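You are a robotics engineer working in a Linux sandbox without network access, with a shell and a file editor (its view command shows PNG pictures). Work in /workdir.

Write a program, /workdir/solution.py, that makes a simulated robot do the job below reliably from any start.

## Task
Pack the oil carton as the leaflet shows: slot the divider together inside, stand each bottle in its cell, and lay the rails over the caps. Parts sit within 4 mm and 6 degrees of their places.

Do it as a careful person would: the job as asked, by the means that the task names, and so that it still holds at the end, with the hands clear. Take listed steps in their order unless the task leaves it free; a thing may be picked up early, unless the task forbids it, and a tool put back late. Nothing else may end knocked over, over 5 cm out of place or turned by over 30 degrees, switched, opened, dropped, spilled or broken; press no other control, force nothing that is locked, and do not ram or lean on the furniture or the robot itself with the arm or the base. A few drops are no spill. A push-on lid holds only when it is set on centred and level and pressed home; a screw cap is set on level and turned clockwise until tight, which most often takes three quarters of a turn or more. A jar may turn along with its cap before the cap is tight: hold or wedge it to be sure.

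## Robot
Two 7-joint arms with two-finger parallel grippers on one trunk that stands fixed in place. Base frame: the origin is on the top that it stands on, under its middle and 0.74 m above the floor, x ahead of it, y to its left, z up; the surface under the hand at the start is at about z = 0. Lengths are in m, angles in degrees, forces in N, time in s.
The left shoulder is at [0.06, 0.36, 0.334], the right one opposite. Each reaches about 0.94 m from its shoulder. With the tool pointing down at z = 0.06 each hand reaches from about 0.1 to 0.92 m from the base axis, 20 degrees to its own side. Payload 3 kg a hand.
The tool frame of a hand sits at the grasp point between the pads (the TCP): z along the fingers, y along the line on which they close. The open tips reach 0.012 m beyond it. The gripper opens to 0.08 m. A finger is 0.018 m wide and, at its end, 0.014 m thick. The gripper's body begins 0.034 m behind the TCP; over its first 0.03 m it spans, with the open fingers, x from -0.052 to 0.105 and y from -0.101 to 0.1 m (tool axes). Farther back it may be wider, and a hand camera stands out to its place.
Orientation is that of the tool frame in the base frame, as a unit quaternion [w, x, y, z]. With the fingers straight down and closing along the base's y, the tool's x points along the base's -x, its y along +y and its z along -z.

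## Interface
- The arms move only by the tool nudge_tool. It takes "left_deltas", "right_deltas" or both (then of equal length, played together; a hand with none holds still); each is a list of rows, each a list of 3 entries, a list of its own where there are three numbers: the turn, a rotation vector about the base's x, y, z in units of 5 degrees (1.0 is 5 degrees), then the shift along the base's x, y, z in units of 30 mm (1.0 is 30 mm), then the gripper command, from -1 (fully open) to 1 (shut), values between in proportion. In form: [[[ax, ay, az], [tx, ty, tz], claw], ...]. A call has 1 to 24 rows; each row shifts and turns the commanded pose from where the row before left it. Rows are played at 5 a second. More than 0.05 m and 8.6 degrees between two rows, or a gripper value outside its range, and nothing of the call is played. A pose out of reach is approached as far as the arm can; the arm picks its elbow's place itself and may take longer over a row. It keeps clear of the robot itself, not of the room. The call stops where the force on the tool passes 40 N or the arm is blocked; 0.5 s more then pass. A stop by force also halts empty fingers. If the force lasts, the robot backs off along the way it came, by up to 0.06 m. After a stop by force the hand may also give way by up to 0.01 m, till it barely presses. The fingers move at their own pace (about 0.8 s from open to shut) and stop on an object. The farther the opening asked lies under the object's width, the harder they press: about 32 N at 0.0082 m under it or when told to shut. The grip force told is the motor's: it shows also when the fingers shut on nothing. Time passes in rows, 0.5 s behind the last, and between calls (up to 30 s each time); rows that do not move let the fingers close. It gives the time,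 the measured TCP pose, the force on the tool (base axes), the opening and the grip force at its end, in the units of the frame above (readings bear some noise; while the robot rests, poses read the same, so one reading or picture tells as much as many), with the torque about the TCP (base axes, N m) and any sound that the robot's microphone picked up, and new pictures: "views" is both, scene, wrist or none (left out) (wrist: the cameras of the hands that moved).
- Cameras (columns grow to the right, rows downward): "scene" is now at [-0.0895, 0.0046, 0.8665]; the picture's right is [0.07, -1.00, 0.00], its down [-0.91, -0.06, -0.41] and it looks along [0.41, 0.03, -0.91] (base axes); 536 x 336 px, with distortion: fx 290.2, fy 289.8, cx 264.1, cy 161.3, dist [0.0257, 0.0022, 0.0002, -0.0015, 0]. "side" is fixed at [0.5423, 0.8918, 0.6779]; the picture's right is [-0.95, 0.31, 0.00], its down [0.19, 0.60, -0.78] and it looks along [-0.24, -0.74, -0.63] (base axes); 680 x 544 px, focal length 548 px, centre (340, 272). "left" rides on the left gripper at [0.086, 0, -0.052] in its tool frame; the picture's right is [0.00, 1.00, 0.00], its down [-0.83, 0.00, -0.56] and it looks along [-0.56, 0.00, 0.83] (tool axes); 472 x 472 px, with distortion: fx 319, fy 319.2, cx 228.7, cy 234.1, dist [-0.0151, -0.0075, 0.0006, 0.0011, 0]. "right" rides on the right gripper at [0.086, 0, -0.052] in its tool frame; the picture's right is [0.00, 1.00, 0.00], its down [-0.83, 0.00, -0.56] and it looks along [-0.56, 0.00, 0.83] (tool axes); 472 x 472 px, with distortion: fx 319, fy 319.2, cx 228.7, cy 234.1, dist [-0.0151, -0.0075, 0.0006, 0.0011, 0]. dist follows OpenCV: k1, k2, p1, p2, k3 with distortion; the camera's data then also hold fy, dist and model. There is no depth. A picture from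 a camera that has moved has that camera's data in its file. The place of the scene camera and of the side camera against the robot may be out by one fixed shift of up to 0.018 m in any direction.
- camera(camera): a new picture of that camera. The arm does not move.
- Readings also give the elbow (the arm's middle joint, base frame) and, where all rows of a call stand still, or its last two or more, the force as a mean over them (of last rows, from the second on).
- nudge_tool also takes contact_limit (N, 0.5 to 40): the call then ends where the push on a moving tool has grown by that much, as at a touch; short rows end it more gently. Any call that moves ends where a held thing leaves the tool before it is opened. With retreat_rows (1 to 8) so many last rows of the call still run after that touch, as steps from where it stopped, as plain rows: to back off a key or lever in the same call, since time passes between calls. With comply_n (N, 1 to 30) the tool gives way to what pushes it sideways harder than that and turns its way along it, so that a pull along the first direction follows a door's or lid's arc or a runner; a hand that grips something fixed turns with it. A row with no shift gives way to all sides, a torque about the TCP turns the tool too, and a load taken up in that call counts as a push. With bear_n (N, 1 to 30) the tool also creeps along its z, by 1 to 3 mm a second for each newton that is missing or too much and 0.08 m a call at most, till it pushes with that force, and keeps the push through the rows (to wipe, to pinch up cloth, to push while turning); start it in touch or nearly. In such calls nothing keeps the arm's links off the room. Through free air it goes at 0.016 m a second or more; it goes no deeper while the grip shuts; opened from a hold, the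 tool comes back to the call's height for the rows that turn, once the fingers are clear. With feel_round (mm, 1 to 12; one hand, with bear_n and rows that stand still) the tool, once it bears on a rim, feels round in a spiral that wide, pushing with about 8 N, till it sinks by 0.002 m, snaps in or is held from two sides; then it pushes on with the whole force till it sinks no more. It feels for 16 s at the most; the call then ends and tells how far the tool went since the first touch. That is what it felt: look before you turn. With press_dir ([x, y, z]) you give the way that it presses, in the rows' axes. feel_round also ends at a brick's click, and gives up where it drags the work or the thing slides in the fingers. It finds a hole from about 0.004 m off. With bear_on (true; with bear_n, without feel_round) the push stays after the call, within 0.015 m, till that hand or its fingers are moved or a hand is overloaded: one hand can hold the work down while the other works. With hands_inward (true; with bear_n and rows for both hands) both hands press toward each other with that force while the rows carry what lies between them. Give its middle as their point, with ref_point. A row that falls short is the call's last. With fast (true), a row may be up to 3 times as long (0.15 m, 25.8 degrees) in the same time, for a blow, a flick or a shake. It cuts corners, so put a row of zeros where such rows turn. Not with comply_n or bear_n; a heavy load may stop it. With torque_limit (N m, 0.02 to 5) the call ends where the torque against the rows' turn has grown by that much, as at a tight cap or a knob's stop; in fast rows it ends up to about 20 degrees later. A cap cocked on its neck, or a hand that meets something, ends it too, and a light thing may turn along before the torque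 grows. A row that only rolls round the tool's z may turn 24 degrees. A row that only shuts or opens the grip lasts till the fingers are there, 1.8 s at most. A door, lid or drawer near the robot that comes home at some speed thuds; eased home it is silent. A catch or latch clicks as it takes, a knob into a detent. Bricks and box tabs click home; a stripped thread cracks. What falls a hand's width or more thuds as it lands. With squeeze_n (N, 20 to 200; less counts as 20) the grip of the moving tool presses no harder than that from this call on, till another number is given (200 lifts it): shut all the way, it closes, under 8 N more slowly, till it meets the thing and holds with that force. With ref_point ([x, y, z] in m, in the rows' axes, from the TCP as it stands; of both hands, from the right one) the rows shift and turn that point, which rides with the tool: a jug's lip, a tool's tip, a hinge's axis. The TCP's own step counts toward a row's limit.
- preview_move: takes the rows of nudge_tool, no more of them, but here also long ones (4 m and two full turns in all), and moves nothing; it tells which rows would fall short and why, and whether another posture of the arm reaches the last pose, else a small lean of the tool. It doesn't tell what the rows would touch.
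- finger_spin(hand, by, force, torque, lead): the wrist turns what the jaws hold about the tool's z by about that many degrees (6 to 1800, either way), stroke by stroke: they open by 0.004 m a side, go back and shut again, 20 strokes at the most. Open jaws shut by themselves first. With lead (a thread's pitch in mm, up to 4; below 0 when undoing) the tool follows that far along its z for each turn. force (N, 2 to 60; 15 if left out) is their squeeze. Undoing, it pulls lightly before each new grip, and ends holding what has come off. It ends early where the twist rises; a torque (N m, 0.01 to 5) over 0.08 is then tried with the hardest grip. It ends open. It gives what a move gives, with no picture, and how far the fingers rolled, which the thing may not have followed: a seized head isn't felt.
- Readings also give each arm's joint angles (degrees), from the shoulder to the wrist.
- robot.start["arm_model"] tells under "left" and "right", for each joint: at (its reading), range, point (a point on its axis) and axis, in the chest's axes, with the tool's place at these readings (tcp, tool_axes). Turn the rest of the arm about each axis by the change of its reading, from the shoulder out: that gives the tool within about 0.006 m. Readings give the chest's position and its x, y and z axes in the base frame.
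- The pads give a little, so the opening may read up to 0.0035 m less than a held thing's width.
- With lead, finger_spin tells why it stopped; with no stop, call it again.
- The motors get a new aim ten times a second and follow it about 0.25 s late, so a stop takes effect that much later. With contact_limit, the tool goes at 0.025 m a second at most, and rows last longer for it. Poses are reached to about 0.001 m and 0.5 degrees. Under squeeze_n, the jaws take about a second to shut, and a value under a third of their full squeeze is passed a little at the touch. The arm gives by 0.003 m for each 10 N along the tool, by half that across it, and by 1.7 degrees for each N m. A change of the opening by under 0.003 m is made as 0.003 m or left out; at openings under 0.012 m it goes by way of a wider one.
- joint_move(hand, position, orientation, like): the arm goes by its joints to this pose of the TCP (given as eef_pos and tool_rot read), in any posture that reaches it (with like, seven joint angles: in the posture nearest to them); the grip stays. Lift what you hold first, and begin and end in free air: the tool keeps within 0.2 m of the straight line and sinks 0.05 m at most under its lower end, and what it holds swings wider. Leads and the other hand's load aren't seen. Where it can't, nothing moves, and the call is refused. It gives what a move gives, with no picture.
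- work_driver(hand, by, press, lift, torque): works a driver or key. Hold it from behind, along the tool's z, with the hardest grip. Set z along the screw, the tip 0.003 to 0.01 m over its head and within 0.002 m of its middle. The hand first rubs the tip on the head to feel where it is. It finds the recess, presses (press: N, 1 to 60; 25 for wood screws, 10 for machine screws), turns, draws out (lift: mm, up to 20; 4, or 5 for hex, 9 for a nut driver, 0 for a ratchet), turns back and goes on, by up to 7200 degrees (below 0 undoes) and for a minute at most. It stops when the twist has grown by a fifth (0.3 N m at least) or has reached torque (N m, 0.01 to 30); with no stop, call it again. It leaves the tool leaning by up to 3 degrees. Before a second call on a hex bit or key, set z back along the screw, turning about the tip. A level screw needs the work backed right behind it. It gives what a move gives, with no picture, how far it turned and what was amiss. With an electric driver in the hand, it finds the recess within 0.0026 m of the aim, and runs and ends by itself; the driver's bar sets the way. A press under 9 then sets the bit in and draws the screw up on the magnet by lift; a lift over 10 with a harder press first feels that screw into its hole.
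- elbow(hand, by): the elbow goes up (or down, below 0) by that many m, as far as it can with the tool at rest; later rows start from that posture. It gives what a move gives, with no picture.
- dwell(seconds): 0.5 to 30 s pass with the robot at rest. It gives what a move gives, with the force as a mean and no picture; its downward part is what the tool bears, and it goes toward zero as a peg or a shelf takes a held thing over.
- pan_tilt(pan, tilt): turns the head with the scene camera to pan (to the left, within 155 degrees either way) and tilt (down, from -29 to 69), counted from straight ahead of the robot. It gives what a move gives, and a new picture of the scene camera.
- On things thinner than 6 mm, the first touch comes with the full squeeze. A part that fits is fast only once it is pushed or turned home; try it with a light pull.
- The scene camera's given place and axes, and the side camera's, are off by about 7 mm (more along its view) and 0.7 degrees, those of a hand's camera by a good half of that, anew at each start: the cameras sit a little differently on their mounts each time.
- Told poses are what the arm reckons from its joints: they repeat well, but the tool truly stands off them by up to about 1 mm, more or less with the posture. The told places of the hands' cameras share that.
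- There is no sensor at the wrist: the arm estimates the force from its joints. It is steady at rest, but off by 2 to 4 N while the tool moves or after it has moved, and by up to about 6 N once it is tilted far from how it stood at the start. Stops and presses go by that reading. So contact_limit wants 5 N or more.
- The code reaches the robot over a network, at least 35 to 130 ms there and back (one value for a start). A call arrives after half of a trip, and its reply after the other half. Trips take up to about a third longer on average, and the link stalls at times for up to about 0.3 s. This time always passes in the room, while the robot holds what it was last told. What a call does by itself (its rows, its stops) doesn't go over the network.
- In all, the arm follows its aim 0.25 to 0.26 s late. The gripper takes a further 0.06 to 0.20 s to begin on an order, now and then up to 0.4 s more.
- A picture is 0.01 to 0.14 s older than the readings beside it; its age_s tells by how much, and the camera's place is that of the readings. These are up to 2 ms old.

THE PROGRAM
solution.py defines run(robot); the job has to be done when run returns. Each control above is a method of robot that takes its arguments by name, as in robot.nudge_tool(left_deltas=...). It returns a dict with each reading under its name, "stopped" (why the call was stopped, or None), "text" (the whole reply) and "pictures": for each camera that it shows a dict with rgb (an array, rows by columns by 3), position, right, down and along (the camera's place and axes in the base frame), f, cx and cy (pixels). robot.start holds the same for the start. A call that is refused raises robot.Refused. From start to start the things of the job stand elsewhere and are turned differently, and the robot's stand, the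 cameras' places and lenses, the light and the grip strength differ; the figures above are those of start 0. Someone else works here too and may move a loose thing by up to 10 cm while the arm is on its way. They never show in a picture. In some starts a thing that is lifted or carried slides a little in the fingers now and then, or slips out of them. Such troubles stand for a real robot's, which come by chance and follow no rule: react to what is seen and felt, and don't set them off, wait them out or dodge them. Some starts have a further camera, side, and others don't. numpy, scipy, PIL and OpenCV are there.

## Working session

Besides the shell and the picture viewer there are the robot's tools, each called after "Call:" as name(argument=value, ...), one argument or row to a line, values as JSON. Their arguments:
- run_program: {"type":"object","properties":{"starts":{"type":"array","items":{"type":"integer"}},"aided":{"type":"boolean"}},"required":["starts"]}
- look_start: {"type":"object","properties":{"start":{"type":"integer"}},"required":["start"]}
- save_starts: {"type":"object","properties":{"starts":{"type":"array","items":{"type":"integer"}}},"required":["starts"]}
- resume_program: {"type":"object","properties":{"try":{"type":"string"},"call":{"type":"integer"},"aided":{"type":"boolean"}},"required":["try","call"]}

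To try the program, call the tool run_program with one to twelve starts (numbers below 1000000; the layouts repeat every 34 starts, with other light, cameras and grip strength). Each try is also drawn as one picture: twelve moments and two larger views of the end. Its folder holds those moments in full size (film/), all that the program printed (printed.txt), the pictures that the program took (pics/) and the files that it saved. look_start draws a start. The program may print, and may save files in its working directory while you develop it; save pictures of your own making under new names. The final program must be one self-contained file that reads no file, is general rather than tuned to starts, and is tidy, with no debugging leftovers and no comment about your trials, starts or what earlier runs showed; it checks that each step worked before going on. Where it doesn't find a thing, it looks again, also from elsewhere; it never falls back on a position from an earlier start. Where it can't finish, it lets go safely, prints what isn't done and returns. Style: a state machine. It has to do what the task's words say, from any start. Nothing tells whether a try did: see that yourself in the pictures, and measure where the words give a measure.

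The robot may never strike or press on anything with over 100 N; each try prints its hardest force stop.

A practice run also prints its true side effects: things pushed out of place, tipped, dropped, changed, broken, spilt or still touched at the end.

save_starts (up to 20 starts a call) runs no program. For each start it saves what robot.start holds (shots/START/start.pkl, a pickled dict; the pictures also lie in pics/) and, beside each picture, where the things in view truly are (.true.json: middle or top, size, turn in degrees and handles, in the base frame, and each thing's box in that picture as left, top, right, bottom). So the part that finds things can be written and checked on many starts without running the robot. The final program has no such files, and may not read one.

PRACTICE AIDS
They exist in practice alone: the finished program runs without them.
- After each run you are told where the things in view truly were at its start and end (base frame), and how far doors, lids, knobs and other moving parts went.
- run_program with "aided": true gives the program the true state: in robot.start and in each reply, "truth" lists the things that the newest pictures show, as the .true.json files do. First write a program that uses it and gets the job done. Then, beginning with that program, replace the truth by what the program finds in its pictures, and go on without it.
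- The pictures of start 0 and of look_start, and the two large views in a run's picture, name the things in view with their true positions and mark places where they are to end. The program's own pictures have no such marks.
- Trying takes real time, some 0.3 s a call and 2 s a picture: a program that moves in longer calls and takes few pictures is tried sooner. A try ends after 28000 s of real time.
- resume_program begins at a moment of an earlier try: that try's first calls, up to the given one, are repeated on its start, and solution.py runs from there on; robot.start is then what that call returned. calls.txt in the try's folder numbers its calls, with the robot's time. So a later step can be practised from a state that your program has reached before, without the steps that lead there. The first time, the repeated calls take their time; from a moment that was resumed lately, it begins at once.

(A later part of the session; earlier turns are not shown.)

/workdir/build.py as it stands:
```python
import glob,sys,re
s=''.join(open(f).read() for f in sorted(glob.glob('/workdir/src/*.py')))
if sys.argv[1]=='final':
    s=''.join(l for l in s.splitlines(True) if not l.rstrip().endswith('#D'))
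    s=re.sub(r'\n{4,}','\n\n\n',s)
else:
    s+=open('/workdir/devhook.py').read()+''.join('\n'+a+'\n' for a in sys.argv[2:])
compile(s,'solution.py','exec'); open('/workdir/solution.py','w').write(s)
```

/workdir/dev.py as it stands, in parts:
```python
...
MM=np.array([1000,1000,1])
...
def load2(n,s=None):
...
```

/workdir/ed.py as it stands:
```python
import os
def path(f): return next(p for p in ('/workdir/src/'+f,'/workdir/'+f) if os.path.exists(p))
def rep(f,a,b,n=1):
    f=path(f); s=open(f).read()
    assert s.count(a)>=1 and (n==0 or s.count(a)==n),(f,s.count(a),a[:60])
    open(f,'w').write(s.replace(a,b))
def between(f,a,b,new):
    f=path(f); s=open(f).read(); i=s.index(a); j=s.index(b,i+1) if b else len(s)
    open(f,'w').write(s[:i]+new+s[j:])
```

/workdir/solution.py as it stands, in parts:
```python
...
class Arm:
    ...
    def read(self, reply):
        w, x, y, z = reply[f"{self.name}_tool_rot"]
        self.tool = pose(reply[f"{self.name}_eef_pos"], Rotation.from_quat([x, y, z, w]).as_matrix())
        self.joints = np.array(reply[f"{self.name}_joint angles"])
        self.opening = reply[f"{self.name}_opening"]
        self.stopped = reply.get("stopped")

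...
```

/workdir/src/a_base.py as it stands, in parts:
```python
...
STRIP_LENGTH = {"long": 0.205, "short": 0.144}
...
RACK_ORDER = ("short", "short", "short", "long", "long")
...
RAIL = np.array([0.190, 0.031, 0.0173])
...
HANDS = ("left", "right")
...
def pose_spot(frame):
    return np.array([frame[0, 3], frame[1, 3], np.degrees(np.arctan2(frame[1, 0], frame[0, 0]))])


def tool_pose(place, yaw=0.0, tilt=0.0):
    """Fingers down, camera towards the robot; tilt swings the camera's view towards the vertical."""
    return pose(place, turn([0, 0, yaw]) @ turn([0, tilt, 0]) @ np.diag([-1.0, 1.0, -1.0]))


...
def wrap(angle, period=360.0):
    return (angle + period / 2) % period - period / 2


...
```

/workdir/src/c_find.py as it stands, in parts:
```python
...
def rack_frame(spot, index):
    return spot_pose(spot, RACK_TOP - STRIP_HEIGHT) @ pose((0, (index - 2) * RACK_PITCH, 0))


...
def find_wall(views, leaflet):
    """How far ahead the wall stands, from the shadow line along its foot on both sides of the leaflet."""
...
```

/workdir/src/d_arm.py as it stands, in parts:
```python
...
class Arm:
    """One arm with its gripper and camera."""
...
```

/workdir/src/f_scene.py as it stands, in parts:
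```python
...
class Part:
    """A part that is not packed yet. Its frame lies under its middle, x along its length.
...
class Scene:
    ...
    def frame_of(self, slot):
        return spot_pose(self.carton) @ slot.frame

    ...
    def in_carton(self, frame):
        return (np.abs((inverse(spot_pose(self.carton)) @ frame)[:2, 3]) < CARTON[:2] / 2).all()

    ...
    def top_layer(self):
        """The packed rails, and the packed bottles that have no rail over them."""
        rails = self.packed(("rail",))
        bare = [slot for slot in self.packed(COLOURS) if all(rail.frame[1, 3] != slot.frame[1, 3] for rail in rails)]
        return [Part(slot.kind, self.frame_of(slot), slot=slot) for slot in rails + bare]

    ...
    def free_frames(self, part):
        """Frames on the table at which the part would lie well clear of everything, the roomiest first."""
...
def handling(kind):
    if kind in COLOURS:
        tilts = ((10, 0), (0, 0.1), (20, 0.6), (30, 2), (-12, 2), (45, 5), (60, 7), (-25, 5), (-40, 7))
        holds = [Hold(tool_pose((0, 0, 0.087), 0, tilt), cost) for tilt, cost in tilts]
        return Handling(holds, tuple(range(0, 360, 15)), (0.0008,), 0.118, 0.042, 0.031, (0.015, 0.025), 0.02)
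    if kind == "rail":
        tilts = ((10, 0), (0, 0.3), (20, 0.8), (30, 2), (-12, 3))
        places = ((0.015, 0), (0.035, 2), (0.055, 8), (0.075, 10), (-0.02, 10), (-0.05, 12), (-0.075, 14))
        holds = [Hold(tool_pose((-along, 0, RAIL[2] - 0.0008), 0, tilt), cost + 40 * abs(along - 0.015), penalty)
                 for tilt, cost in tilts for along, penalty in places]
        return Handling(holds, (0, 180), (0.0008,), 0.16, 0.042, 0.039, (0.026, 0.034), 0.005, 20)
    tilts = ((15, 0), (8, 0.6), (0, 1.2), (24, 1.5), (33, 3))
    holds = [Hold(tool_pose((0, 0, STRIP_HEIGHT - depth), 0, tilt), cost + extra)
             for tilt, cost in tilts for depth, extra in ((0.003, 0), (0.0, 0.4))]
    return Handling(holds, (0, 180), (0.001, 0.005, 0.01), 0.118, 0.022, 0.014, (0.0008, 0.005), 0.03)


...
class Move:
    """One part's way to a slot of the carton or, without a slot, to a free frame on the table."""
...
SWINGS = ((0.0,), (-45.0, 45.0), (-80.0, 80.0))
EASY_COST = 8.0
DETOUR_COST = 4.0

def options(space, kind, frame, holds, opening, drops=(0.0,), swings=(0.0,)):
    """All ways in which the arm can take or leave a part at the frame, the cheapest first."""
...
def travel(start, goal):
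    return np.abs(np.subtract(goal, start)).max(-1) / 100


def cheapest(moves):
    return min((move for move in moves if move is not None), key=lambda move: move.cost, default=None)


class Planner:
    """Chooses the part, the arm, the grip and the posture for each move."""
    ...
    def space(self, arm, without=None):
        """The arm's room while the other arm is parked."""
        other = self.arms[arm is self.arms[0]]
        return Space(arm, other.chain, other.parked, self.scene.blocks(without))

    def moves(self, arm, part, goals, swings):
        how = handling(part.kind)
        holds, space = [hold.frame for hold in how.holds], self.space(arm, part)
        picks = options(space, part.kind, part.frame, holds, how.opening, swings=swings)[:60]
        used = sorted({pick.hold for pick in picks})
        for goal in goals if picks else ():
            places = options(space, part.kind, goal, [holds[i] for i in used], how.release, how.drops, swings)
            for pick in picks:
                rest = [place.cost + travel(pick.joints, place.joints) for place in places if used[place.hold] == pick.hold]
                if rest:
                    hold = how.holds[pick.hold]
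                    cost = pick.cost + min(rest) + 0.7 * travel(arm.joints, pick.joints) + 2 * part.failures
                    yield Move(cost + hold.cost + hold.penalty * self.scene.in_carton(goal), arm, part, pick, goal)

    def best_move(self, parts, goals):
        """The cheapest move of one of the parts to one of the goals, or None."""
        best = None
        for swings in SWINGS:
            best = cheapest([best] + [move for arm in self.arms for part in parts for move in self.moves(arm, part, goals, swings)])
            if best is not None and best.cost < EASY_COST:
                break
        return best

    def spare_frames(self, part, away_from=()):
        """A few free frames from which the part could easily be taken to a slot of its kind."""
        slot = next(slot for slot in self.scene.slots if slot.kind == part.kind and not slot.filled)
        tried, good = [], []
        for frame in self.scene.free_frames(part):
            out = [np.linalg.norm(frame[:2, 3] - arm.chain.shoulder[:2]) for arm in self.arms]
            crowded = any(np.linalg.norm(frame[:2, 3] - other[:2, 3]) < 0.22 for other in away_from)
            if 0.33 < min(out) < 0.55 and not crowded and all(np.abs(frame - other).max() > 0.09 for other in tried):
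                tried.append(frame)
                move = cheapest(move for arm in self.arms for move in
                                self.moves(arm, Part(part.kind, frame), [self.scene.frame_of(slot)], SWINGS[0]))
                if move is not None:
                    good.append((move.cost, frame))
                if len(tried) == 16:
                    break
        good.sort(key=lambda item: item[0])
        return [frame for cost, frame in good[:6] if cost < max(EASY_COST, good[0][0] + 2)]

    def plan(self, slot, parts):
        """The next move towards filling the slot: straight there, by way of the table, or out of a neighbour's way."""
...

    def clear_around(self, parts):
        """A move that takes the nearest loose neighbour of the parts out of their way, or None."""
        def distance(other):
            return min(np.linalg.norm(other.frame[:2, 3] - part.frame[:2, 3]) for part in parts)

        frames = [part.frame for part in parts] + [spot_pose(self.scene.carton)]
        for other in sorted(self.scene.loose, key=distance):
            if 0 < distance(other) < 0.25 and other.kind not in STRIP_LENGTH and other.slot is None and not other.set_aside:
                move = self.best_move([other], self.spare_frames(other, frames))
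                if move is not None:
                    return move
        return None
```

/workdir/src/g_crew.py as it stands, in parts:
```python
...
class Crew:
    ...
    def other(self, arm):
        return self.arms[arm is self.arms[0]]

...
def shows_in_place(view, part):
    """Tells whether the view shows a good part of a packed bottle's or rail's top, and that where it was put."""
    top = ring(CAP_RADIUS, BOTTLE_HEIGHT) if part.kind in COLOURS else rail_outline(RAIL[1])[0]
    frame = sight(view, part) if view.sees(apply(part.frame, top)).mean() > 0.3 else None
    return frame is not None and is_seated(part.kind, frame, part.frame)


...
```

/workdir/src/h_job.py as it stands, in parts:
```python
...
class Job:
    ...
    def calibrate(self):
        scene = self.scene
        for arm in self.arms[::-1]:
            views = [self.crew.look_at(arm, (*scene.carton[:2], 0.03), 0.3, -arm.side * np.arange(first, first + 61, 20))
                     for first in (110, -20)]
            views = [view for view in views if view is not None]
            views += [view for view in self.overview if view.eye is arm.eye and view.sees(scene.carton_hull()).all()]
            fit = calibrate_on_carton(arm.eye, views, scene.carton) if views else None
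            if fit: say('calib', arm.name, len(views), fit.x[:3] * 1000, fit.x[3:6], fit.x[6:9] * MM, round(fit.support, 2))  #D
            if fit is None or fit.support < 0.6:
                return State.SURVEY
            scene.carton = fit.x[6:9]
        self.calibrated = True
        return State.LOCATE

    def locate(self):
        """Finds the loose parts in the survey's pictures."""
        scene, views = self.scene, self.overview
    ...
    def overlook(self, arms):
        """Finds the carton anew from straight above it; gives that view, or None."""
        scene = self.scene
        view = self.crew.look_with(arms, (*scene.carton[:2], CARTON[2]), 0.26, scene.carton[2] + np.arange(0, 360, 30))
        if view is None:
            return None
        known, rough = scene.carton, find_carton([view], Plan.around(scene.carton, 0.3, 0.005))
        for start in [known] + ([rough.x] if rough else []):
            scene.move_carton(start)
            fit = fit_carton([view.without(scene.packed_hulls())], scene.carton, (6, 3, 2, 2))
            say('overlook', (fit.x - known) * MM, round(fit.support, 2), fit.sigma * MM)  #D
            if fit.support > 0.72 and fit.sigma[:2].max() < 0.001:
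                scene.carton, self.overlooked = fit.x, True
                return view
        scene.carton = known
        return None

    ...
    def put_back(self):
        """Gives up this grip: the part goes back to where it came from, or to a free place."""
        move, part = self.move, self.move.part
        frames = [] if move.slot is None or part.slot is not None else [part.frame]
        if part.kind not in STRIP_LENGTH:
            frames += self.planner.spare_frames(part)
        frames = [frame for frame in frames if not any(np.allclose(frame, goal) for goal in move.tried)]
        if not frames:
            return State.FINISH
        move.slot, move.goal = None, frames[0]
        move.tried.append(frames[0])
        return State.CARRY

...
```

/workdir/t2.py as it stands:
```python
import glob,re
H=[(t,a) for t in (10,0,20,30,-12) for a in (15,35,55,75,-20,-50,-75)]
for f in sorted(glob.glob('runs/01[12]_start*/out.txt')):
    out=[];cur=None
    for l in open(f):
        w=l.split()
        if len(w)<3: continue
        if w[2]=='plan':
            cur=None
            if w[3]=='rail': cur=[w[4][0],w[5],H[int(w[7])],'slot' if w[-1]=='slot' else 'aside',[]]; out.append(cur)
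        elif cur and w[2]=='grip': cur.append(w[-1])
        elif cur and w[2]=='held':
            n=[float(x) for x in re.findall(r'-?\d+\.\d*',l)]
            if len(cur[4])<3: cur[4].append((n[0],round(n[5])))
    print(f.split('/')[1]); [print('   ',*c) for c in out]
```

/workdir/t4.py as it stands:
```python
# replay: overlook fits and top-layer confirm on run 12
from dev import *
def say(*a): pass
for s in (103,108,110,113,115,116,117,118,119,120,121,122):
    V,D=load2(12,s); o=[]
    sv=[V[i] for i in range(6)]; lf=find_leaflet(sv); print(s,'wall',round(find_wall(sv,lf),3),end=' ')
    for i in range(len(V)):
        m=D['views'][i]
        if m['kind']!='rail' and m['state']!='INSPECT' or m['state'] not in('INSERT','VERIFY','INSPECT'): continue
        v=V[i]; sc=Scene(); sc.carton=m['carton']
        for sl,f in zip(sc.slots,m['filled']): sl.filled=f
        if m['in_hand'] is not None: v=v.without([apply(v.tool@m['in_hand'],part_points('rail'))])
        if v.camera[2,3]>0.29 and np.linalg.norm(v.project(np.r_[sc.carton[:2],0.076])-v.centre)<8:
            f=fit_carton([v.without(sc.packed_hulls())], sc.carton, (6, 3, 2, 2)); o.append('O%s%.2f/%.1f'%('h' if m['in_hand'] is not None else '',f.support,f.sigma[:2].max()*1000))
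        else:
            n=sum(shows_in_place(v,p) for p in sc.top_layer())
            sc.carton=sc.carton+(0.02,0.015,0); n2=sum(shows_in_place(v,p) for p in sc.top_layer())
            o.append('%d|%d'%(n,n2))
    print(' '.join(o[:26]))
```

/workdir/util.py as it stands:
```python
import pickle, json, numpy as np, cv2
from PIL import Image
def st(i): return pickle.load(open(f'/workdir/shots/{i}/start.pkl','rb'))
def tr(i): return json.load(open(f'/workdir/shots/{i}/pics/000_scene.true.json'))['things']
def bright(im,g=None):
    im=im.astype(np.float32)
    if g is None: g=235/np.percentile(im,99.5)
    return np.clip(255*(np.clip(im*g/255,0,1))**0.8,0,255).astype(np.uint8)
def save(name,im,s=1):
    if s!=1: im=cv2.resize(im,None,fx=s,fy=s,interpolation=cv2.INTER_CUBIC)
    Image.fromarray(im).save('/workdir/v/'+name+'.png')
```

```bash
cd /workdir && sed -i 's/^S=(35/def say(*a): pass\ndef keep(*a): pass\nS=(35/' dev.py && OMP_NUM_THREADS=1 python t4.py
```

```text
103 wall 0.748 O1.00/0.1 6|0 3|0 8|0 4|0 0|0 3|0 2|0 0|0 2|0 O1.00/19.2
108 wall 0.75 O0.99/0.1 6|0 4|0 8|0 6|0 0|0 2|0 2|0 Oh0.96/0.4 2|0 Oh0.98/0.4 2|0 Oh0.98/0.4 2|0 Oh0.94/0.4 2|0 Oh0.98/0.4 2|0 1|0 2|0 O0.90/19.2
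110 wall 0.75 O1.00/0.1 6|0 4|0 8|0 5|0 1|0 4|0 2|0 Oh0.97/0.3 2|0 1|0 2|0 O1.00/20.0
113 wall 0.7 O1.00/0.1 7|0 5|0 8|0 5|0 1|0 4|0 0|0 Oh0.00/20.0 0|0 Oh0.00/20.0 0|0 Oh0.00/20.0 0|0 Oh0.00/20.0 0|0 Oh0.00/20.0 0|0 Oh0.00/20.0 0|0 Oh0.00/20.0 0|0 Oh0.00/20.0 0|0 Oh0.00/20.0
115 wall 0.698 O1.00/0.1 6|0 5|0 7|0 5|0 Oh0.99/0.2 5|0 Oh0.99/0.2 5|0 Oh0.99/0.2 5|0 5|0 1|0 4|0 1|0 Oh0.97/0.3 1|0 Oh0.97/0.3 2|0 Oh0.97/0.3 2|0 Oh0.97/0.3 1|0 Oh0.97/0.3 0|0 Oh0.97/0.3
116 wall 0.702 O0.99/0.1 4|0 4|0 8|0 5|0 0|0 4|0 2|0 Oh1.00/0.4 2|0 0|0 2|0
117 wall 0.698 O0.99/0.1 6|0 4|0 8|0 5|0 1|0 4|0 2|0 Oh0.98/0.3 2|0 Oh0.98/0.4 2|0 Oh1.00/0.3 2|0 Oh0.98/0.3 2|0 Oh0.98/0.3 0|0 Oh0.02/20.0 2|0 Oh1.00/0.3 0|0 Oh0.09/20.0 2|0 Oh0.97/0.3 2|0
118 wall 0.746 O1.00/0.1 6|0 4|0 8|0 4|0 0|0 3|0 2|0 Oh1.00/0.3 2|0 1|0 2|0 O1.00/20.0
119 wall 0.752 O1.00/0.1 6|0 4|0 8|0 5|0 1|0 4|0 2|0 1|0 2|0 O1.00/19.9
120 wall 0.75 O0.99/0.1 6|0 4|0 8|0 4|0 1|0 3|0 2|0 Oh0.94/0.2 2|0 Oh0.95/0.4 1|0 Oh0.80/0.5 2|0 Oh0.95/0.4 2|0 Oh0.98/0.4 2|0 1|0 2|0 O0.88/20.0
121 wall 0.75 O1.00/0.1 6|0 4|0 8|0 5|0 1|0 4|0 2|0 Oh0.91/0.4 2|0 1|0 2|0 O1.00/20.0
122 wall 0.698 O1.00/0.1 6|0 4|0 8|0 5|0 1|0 4|0 2|0 Oh1.00/0.2 2|0 Oh1.00/0.2 0|0 Oh0.08/20.0 2|0 1|0 2|0 O1.00/19.9
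```

```bash
cd /workdir && cat > p.py <<'E'
from ed import *
rep('h_job.py','''                scene.carton, self.overlooked = fit.x, True
                return view
''','''                scene.carton = fit.x
            elif not any(shows_in_place(view, part) for part in scene.top_layer()):
                continue
            self.overlooked = True
            return view
''')
E
python p.py; cat > sim2.py <<'E'
# offline planning from a run's first survey: python sim2.py RUN all|rail START...
from dev import *
import time
run=int(sys.argv[1]); only=sys.argv[2]
H=[(t,a) for t in (10,0,20,30,-12) for a in (15,35,55,75,-20,-50,-75)]
for s in map(int,sys.argv[3:]):
    V,D=load2(run,s); K=D['keep']['scene'][0]
    class R: start=st(s%34)
    arms=[Arm(R,h) for h in HANDS]; sc=Scene(); sc.leaflet=K['leaflet']; sc.carton=K['carton']; sc.rack=K['rack']
    sc.wall=K.get('wall') or find_wall([V[i] for i in range(6)],sc.leaflet)
    sc.loose=[Part(k,f) for k,f in K['loose'] if k not in STRIP_LENGTH and (only=='all' or k=='rail')]
    if only=='all': sc.loose+=[Part(RACK_ORDER[i],rack_frame(sc.rack,i),i) for i in range(5)]
    else:
        for sl in sc.slots: sl.filled=sl.kind!='rail'
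    pl=Planner(arms,sc); out=[]; t0=time.time()
    for a in arms: a.joints=a.parked
    for slot in sc.slots:
        while not slot.filled:
            parts=[p for p in sc.loose if p.kind==slot.kind]
            m=pl.plan(slot,parts) if parts else None
            if m is None: out.append('NONE:%s%s'%(slot.kind,[p.frame[:2,3] for p in parts])); slot.filled=True; break
            out.append('%s%s%.0f%s%s'%(m.part.kind[0],m.arm.name[0].upper(),m.cost,H[m.pick.hold] if m.part.kind=='rail' else '','' if m.slot else '>(%.2f %.2f)'%(*m.goal[:2,3],)))
            m.arm.joints=m.pick.joints; o=arms[m.arm is arms[0]]; o.joints=o.parked
            if m.slot: slot.filled=True; sc.loose.remove(m.part)
            else: m.part.frame=m.goal; m.part.set_aside=True
    print(s,'%.0fs'%(time.time()-t0),' '.join(out),flush=True)
E
nproc; for s in 103 108 110 113 115 116 117 118 119 120 121 122; do echo $s; done | OMP_NUM_THREADS=1 xargs -P 4 -n 1 python sim2.py 12 rail
```

```text
2
110 2s rL4(10, 15) rL5(20, 15) rR7(30, 15)
108 8s rL4(10, 15) rL10(30, 15) rL10(30, 15)
103 8s rL6(30, 15) rL8(20, 15) rL20(30, 55)
116 2s rR5(20, 15) rL6(20, 15) rL10(30, 15)
113 12s rR10(30, 15) rL9(30, 15) rL9(10, 15)>(0.40 -0.25) rR22(10, -50)
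115 11s rL7(30, 15) rL10(30, 15) rL11(0, 75)>(0.40 -0.32) rR5(10, 15)
118 2s rL3(10, 15) rL7(0, 15) rL9(30, 15)
119 2s rL4(10, 15) rL6(10, 15) rL7(10, 15)
121 2s rL3(10, 15) rL4(10, 15) rR6(10, 15)
117 9s rL4(20, 15) rL6(20, 15) rR11(30, -20)>(0.40 -0.35) rL9(20, 15)
122 4s rR5(20, 15) rL8(10, 15) rL10(30, 15)
120 6s rL5(10, 15) rL8(30, 15) rR12(30, -50)>(0.42 -0.47) rR4(10, 15)
```

```bash
cd /workdir && cat > t5.py <<'E'
from dev import *
for s in (113,103,108):
    V,D=load2(12,s); K=D['keep']['scene'][0]
    class R: start=st(s%34)
    arms=[Arm(R,h) for h in HANDS]; sc=Scene(); sc.leaflet=K['leaflet']; sc.carton=K['carton']; sc.rack=K['rack']; sc.wall=0.7
    for sl in sc.slots: sl.filled=True
    pl=Planner(arms,sc); print(s,sc.carton*MM,[a.chain.low for a in arms][0],arms[0].chain.high)
    for sl in sc.slots[-3:]:
        sl.filled=False; print(' slot',sc.frame_of(sl)[:2,3])
        for a in arms:
            HH=[(t,al) for al in (0.015,0.035,0) for t in (-20,-12,0,10,20,30,36)]
            holds=[tool_pose((-al,0,RAIL[2]-0.0008),0,t) for t,al in HH]
            o=options(pl.space(a),'rail',sc.frame_of(sl),holds,0.039,(0.0008,),(0,-45,45,-80,80))
            print('   ',a.name,' '.join('%.0f'%min([x.cost for x in o if x.hold==i],default=-1)+('|' if i%7==6 else '') for i in range(len(HH))), o and o[0].joints.round())
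        sl.filled=True
E
OMP_NUM_THREADS=1 python t5.py
```

```text
113 [156.42 159.15  -2.58] [-164.  -99. -164.    6. -164.  -33. -209.] [164.  99. 164. 174. 164. 179. 119.]
 slot [0.16 0.16]
    left -1 -1 -1 -1 -1 10 7| 9 -1 -1 -1 -1 -1 10| -1 -1 -1 -1 -1 9 6| [ 24. -28.  24. 169.  36.  71.  18.]
    right -1 -1 -1 -1 -1 5 4| -1 -1 -1 -1 -1 -1 6| -1 -1 -1 -1 5 4 4| [ 51.  17.  19. 123.  35.  58.  50.]
 slot [0.15 0.11]
    left 6 8 -1 -1 7 5 4| 5 6 10 -1 9 6 5| 6 9 -1 10 6 5 4| [ 42. -19.  12. 164.  34.  65.  27.]
    right -1 -1 -1 4 4 4 4| -1 -1 -1 6 5 4 4| -1 -1 6 4 3 4 4| [ 56.   6.  18. 137.  25.  45.  57.]
 slot [0.16 0.21]
    left -1 -1 -1 -1 -1 -1 -1| -1 -1 -1 -1 -1 -1 -1| -1 -1 -1 -1 -1 -1 10| [-24. -73.  71. 169.  59. 112. -17.]
    right -1 -1 -1 -1 -1 -1 -1| -1 -1 -1 -1 -1 -1 -1| -1 -1 -1 -1 -1 -1 -1| []
103 [176.12  50.53 106.45] [-164.  -99. -164.    6. -164.  -33. -209.] [164.  99. 164. 174. 164. 179. 119.]
 slot [0.18 0.05]
    left 3 3 4 3 3 3 3| 3 3 3 4 3 3 3| 3 3 5 3 3 3 3| [ 56. -17.  15. 161.   5.  46.  -8.]
    right -1 -1 -1 -1 -1 -1 8| -1 -1 -1 -1 -1 -1 -1| -1 -1 -1 9 9 10 8| [ 94.  -7. -17. 156.  95.  15.  60.]
 slot [0.22 0.06]
    left 3 3 4 3 3 3 3| 3 3 3 4 3 3 3| 3 3 4 3 3 3 3| [ 49. -16.  13. 160.   2.  45. -13.]
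    right -1 -1 -1 11 -1 6 6| -1 -1 -1 10 -1 6 6| -1 -1 -1 -1 5 6 6| [ 87.  -3. -16. 153.  39.  17. 108.]
 slot [0.13 0.04]
    left 4 4 5 4 4 4 4| 3 4 4 5 4 4 4| 4 4 5 3 4 4 4| [  60.   -5.   18.  148.    3.   57. -179.]
    right -1 -1 -1 -1 -1 -1 11| -1 -1 -1 -1 -1 -1 -1| -1 -1 -1 -1 -1 11 11| [ 19. -26.  68. 160.  95.  31.  78.]
108 [204.64  15.57  16.34] [-164.  -99. -164.    6. -164.  -33. -209.] [164.  99. 164. 174. 164. 179. 119.]
 slot [0.2  0.02]
    left 3 3 3 3 4 4 4| 3 3 3 3 4 4 4| 3 3 3 3 3 4 4| [  50.  -13.   13.  159.    5.   33. -105.]
    right 4 12 4 3 3 3 3| 4 4 4 3 3 3 3| -1 11 4 3 3 3 3| [ 52.  -6.  15. 150.  14.  43.  40.]
 slot [ 0.22 -0.03]
    left 3 3 3 3 3 4 4| 3 3 3 3 4 4 4| 3 3 3 3 3 4 4| [  49.   -5.   14.  151.    2.   34. -102.]
    right 4 4 3 3 3 3 3| 4 4 4 3 3 3 3| 4 4 3 3 3 3 3| [ 50. -12.  13. 157.  14.  43.  35.]
 slot [0.19 0.06]
    left 4 4 5 5 4 4 4| 4 4 5 5 5 4 4| 4 4 5 4 4 4 4| [  46.  -17.    8.  162.   30.   46. -133.]
    right -1 -1 4 3 3 3 3| -1 -1 -1 4 3 3 3| -1 -1 4 3 3 3 3| [ 54.  -0.  16. 144.  12.  43.  45.]
```

```bash
cd /workdir && cat > p.py <<'E'
from ed import *
rep('f_scene.py','''        tilts = ((10, 0), (0, 0.3), (20, 0.8), (30, 2), (-12, 3))
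        places = ((0.015, 0), (0.035, 2),''','''        tilts = ((10, 0), (0, 0.3), (20, 0.8), (28, 1.8), (34, 3), (-12, 3))
        places = ((0.015, 0), (0.0, 1), (0.035, 2),''')
between('f_scene.py','    def moves(self','    def clear_around','''    def moves(self, arm, part, goals, swings):
        """The arm's ways of taking the part to the goals, which are frames with a cost of their own."""
        how = handling(part.kind)
        holds, space = [hold.frame for hold in how.holds], self.space(arm, part)
        picks = options(space, part.kind, part.frame, holds, how.opening, swings=swings)[:60]
        used = sorted({pick.hold for pick in picks})
        for goal, extra in goals if picks else ():
            places = options(space, part.kind, goal, [holds[i] for i in used], how.release, how.drops, swings)
            for pick in picks:
                rest = [place.cost + travel(pick.joints, place.joints) for place in places if used[place.hold] == pick.hold]
                if rest:
                    hold = how.holds[pick.hold]
                    cost = pick.cost + min(rest) + 0.7 * travel(arm.joints, pick.joints) + 2 * part.failures
                    yield Move(cost + extra + hold.cost + hold.penalty * self.scene.in_carton(goal), arm, part, pick, goal)

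    def best_move(self, parts, goals):
        """The cheapest move of one of the parts to one of the goals, or None."""
        best = None
        for swings in SWINGS if goals else ():
            best = cheapest([best] + [move for arm in self.arms for part in parts for move in self.moves(arm, part, goals, swings)])
            if best is not None and best.cost < EASY_COST + goals[0][1]:
                break
        return best

    def spare_goals(self, part, away_from=()):
        """Free frames, each with the cost of taking the part from there to a slot of its kind; the cheapest first."""
        slot = next(slot for slot in self.scene.slots if slot.kind == part.kind and not slot.filled)
        tried, goals = [], []
        for frame in self.scene.free_frames(part):
            out = [np.linalg.norm(frame[:2, 3] - arm.chain.shoulder[:2]) for arm in self.arms]
            crowded = any(np.linalg.norm(frame[:2, 3] - other[:2, 3]) < 0.22 for other in away_from)
            known = any((np.abs(wrap(pose_spot(frame) - spot, 180)) < (0.11, 0.11, 50)).all() for spot in tried)
            if 0.33 < min(out) < 0.55 and not crowded and not known:
                tried.append(pose_spot(frame))
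                move = cheapest(move for arm in self.arms for move in
                                self.moves(arm, Part(part.kind, frame), [(self.scene.frame_of(slot), 0)], SWINGS[0]))
                if move is not None:
                    goals.append((frame, move.cost))
                if len(tried) == 24:
                    break
        return sorted(goals, key=lambda goal: goal[1])[:12]

    def plan(self, slot, parts):
        """The next move towards filling the slot: straight there, by way of the table, or out of a neighbour's way."""
        move = self.best_move(parts, [(self.scene.frame_of(slot), 0)])
        if move is not None:
            move.slot = slot
        movable = [part for part in parts if part.kind not in STRIP_LENGTH and (move is None or not part.set_aside)]
        if movable and (move is None or move.cost > HARD_COST):
            move = cheapest([move, self.best_move(movable, self.spare_goals(movable[0]))])
        return move or self.clear_around(parts)

''')
rep('f_scene.py','self.spare_frames(other, frames)','self.spare_goals(other, frames)')
rep('f_scene.py','DETOUR_COST = 4.0','HARD_COST = 12.0')
rep('h_job.py','frames += self.planner.spare_frames(part)','frames += [frame for frame, _ in self.planner.spare_goals(part)]')
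rep('sim2.py','(10,0,20,30,-12) for a in (15,35','(10,0,20,28,34,-12) for a in (15,0,35')
rep('t2.py','(10,0,20,30,-12) for a in (15,35','(10,0,20,28,34,-12) for a in (15,0,35')
E
python p.py; for s in 103 108 113 115 117 120 122; do echo $s; done | OMP_NUM_THREADS=1 xargs -P 2 -n 1 python sim2.py 12 all
```

```text
108 25s lL3 lL3 sL2 sL3 sL2 bL3 bL4 bR3 bL6 gR3 gR3 gR3 gR11>(0.40 -0.32) gR4 oR3 oR2 oR3 oR9 rL4(10, 15) rL10(28, 15) rL10(34, 15)
103 27s lL4 lL4 sR4 sR4 sR5 bR3 bR4 bR3 bL7 gR3 gR3 gR3 gR7 oR3 oR3 oL11 oR13>(0.42 -0.30) oR4 rL6(28, 15) rL8(20, 15) rL16(34, 55)>(0.52 0.48) rL6(10, 15)
115 18s lL7 lL7 sR7 sL8 sL8 bL3 bR4 bL5 bL12 gL2 gR3 gL3 gL8 oR2 oR2 oR2 oL7 rL8(20, 15) rL10(28, 15) rL12(0, 75)>(0.40 -0.25) rR5(10, 15)
113 39s lL8 lL14 sL8 sL10 sR6 bL7 bL12 bR3 bR5 gL5 gL11>(0.38 0.20) gL9 gR3 gL16>(0.38 0.18) gL9 oL9 oL6 oR4 oL7 rR10(34, 15) rL10(28, 15) rL25(34, -50)
117 37s lL4 lL4 sL4 sL4 sR4 bL3 bR3 bR3 bR6 gR2 gR3 gR3 gR6 oL4 oL8 oL9>(0.40 0.15) oL2 oR14>(0.38 -0.47) oR4 rL4(20, 15) rL6(20, 15) rL15(20, -20)>(0.50 0.48) rL7(20, 15)
120 20s lL3 lL2 sL2 sL4 sL2 bL3 bL3 bR3 bL8 gR2 gR2 gR3 gL4 oR2 oR2 oR2 oR2 rL5(10, 15) rL8(28, 15) rR12(28, -50)>(0.40 -0.32) rR4(10, 15)
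122 24s lL7 lL7 sL7 sL8 sL8 bR3 bR3 bR4 bL10 gL2 gR3 gL4 gL8 oL2 oR2 oR2 oR14>(0.40 -0.32) oR4 rR5(20, 15) rL8(10, 15) rL10(28, 15)
```

```bash
cd /workdir && python build.py dev && python -c "import ast;ast.parse(open('solution.py').read())"
```

```text
(no output)
```

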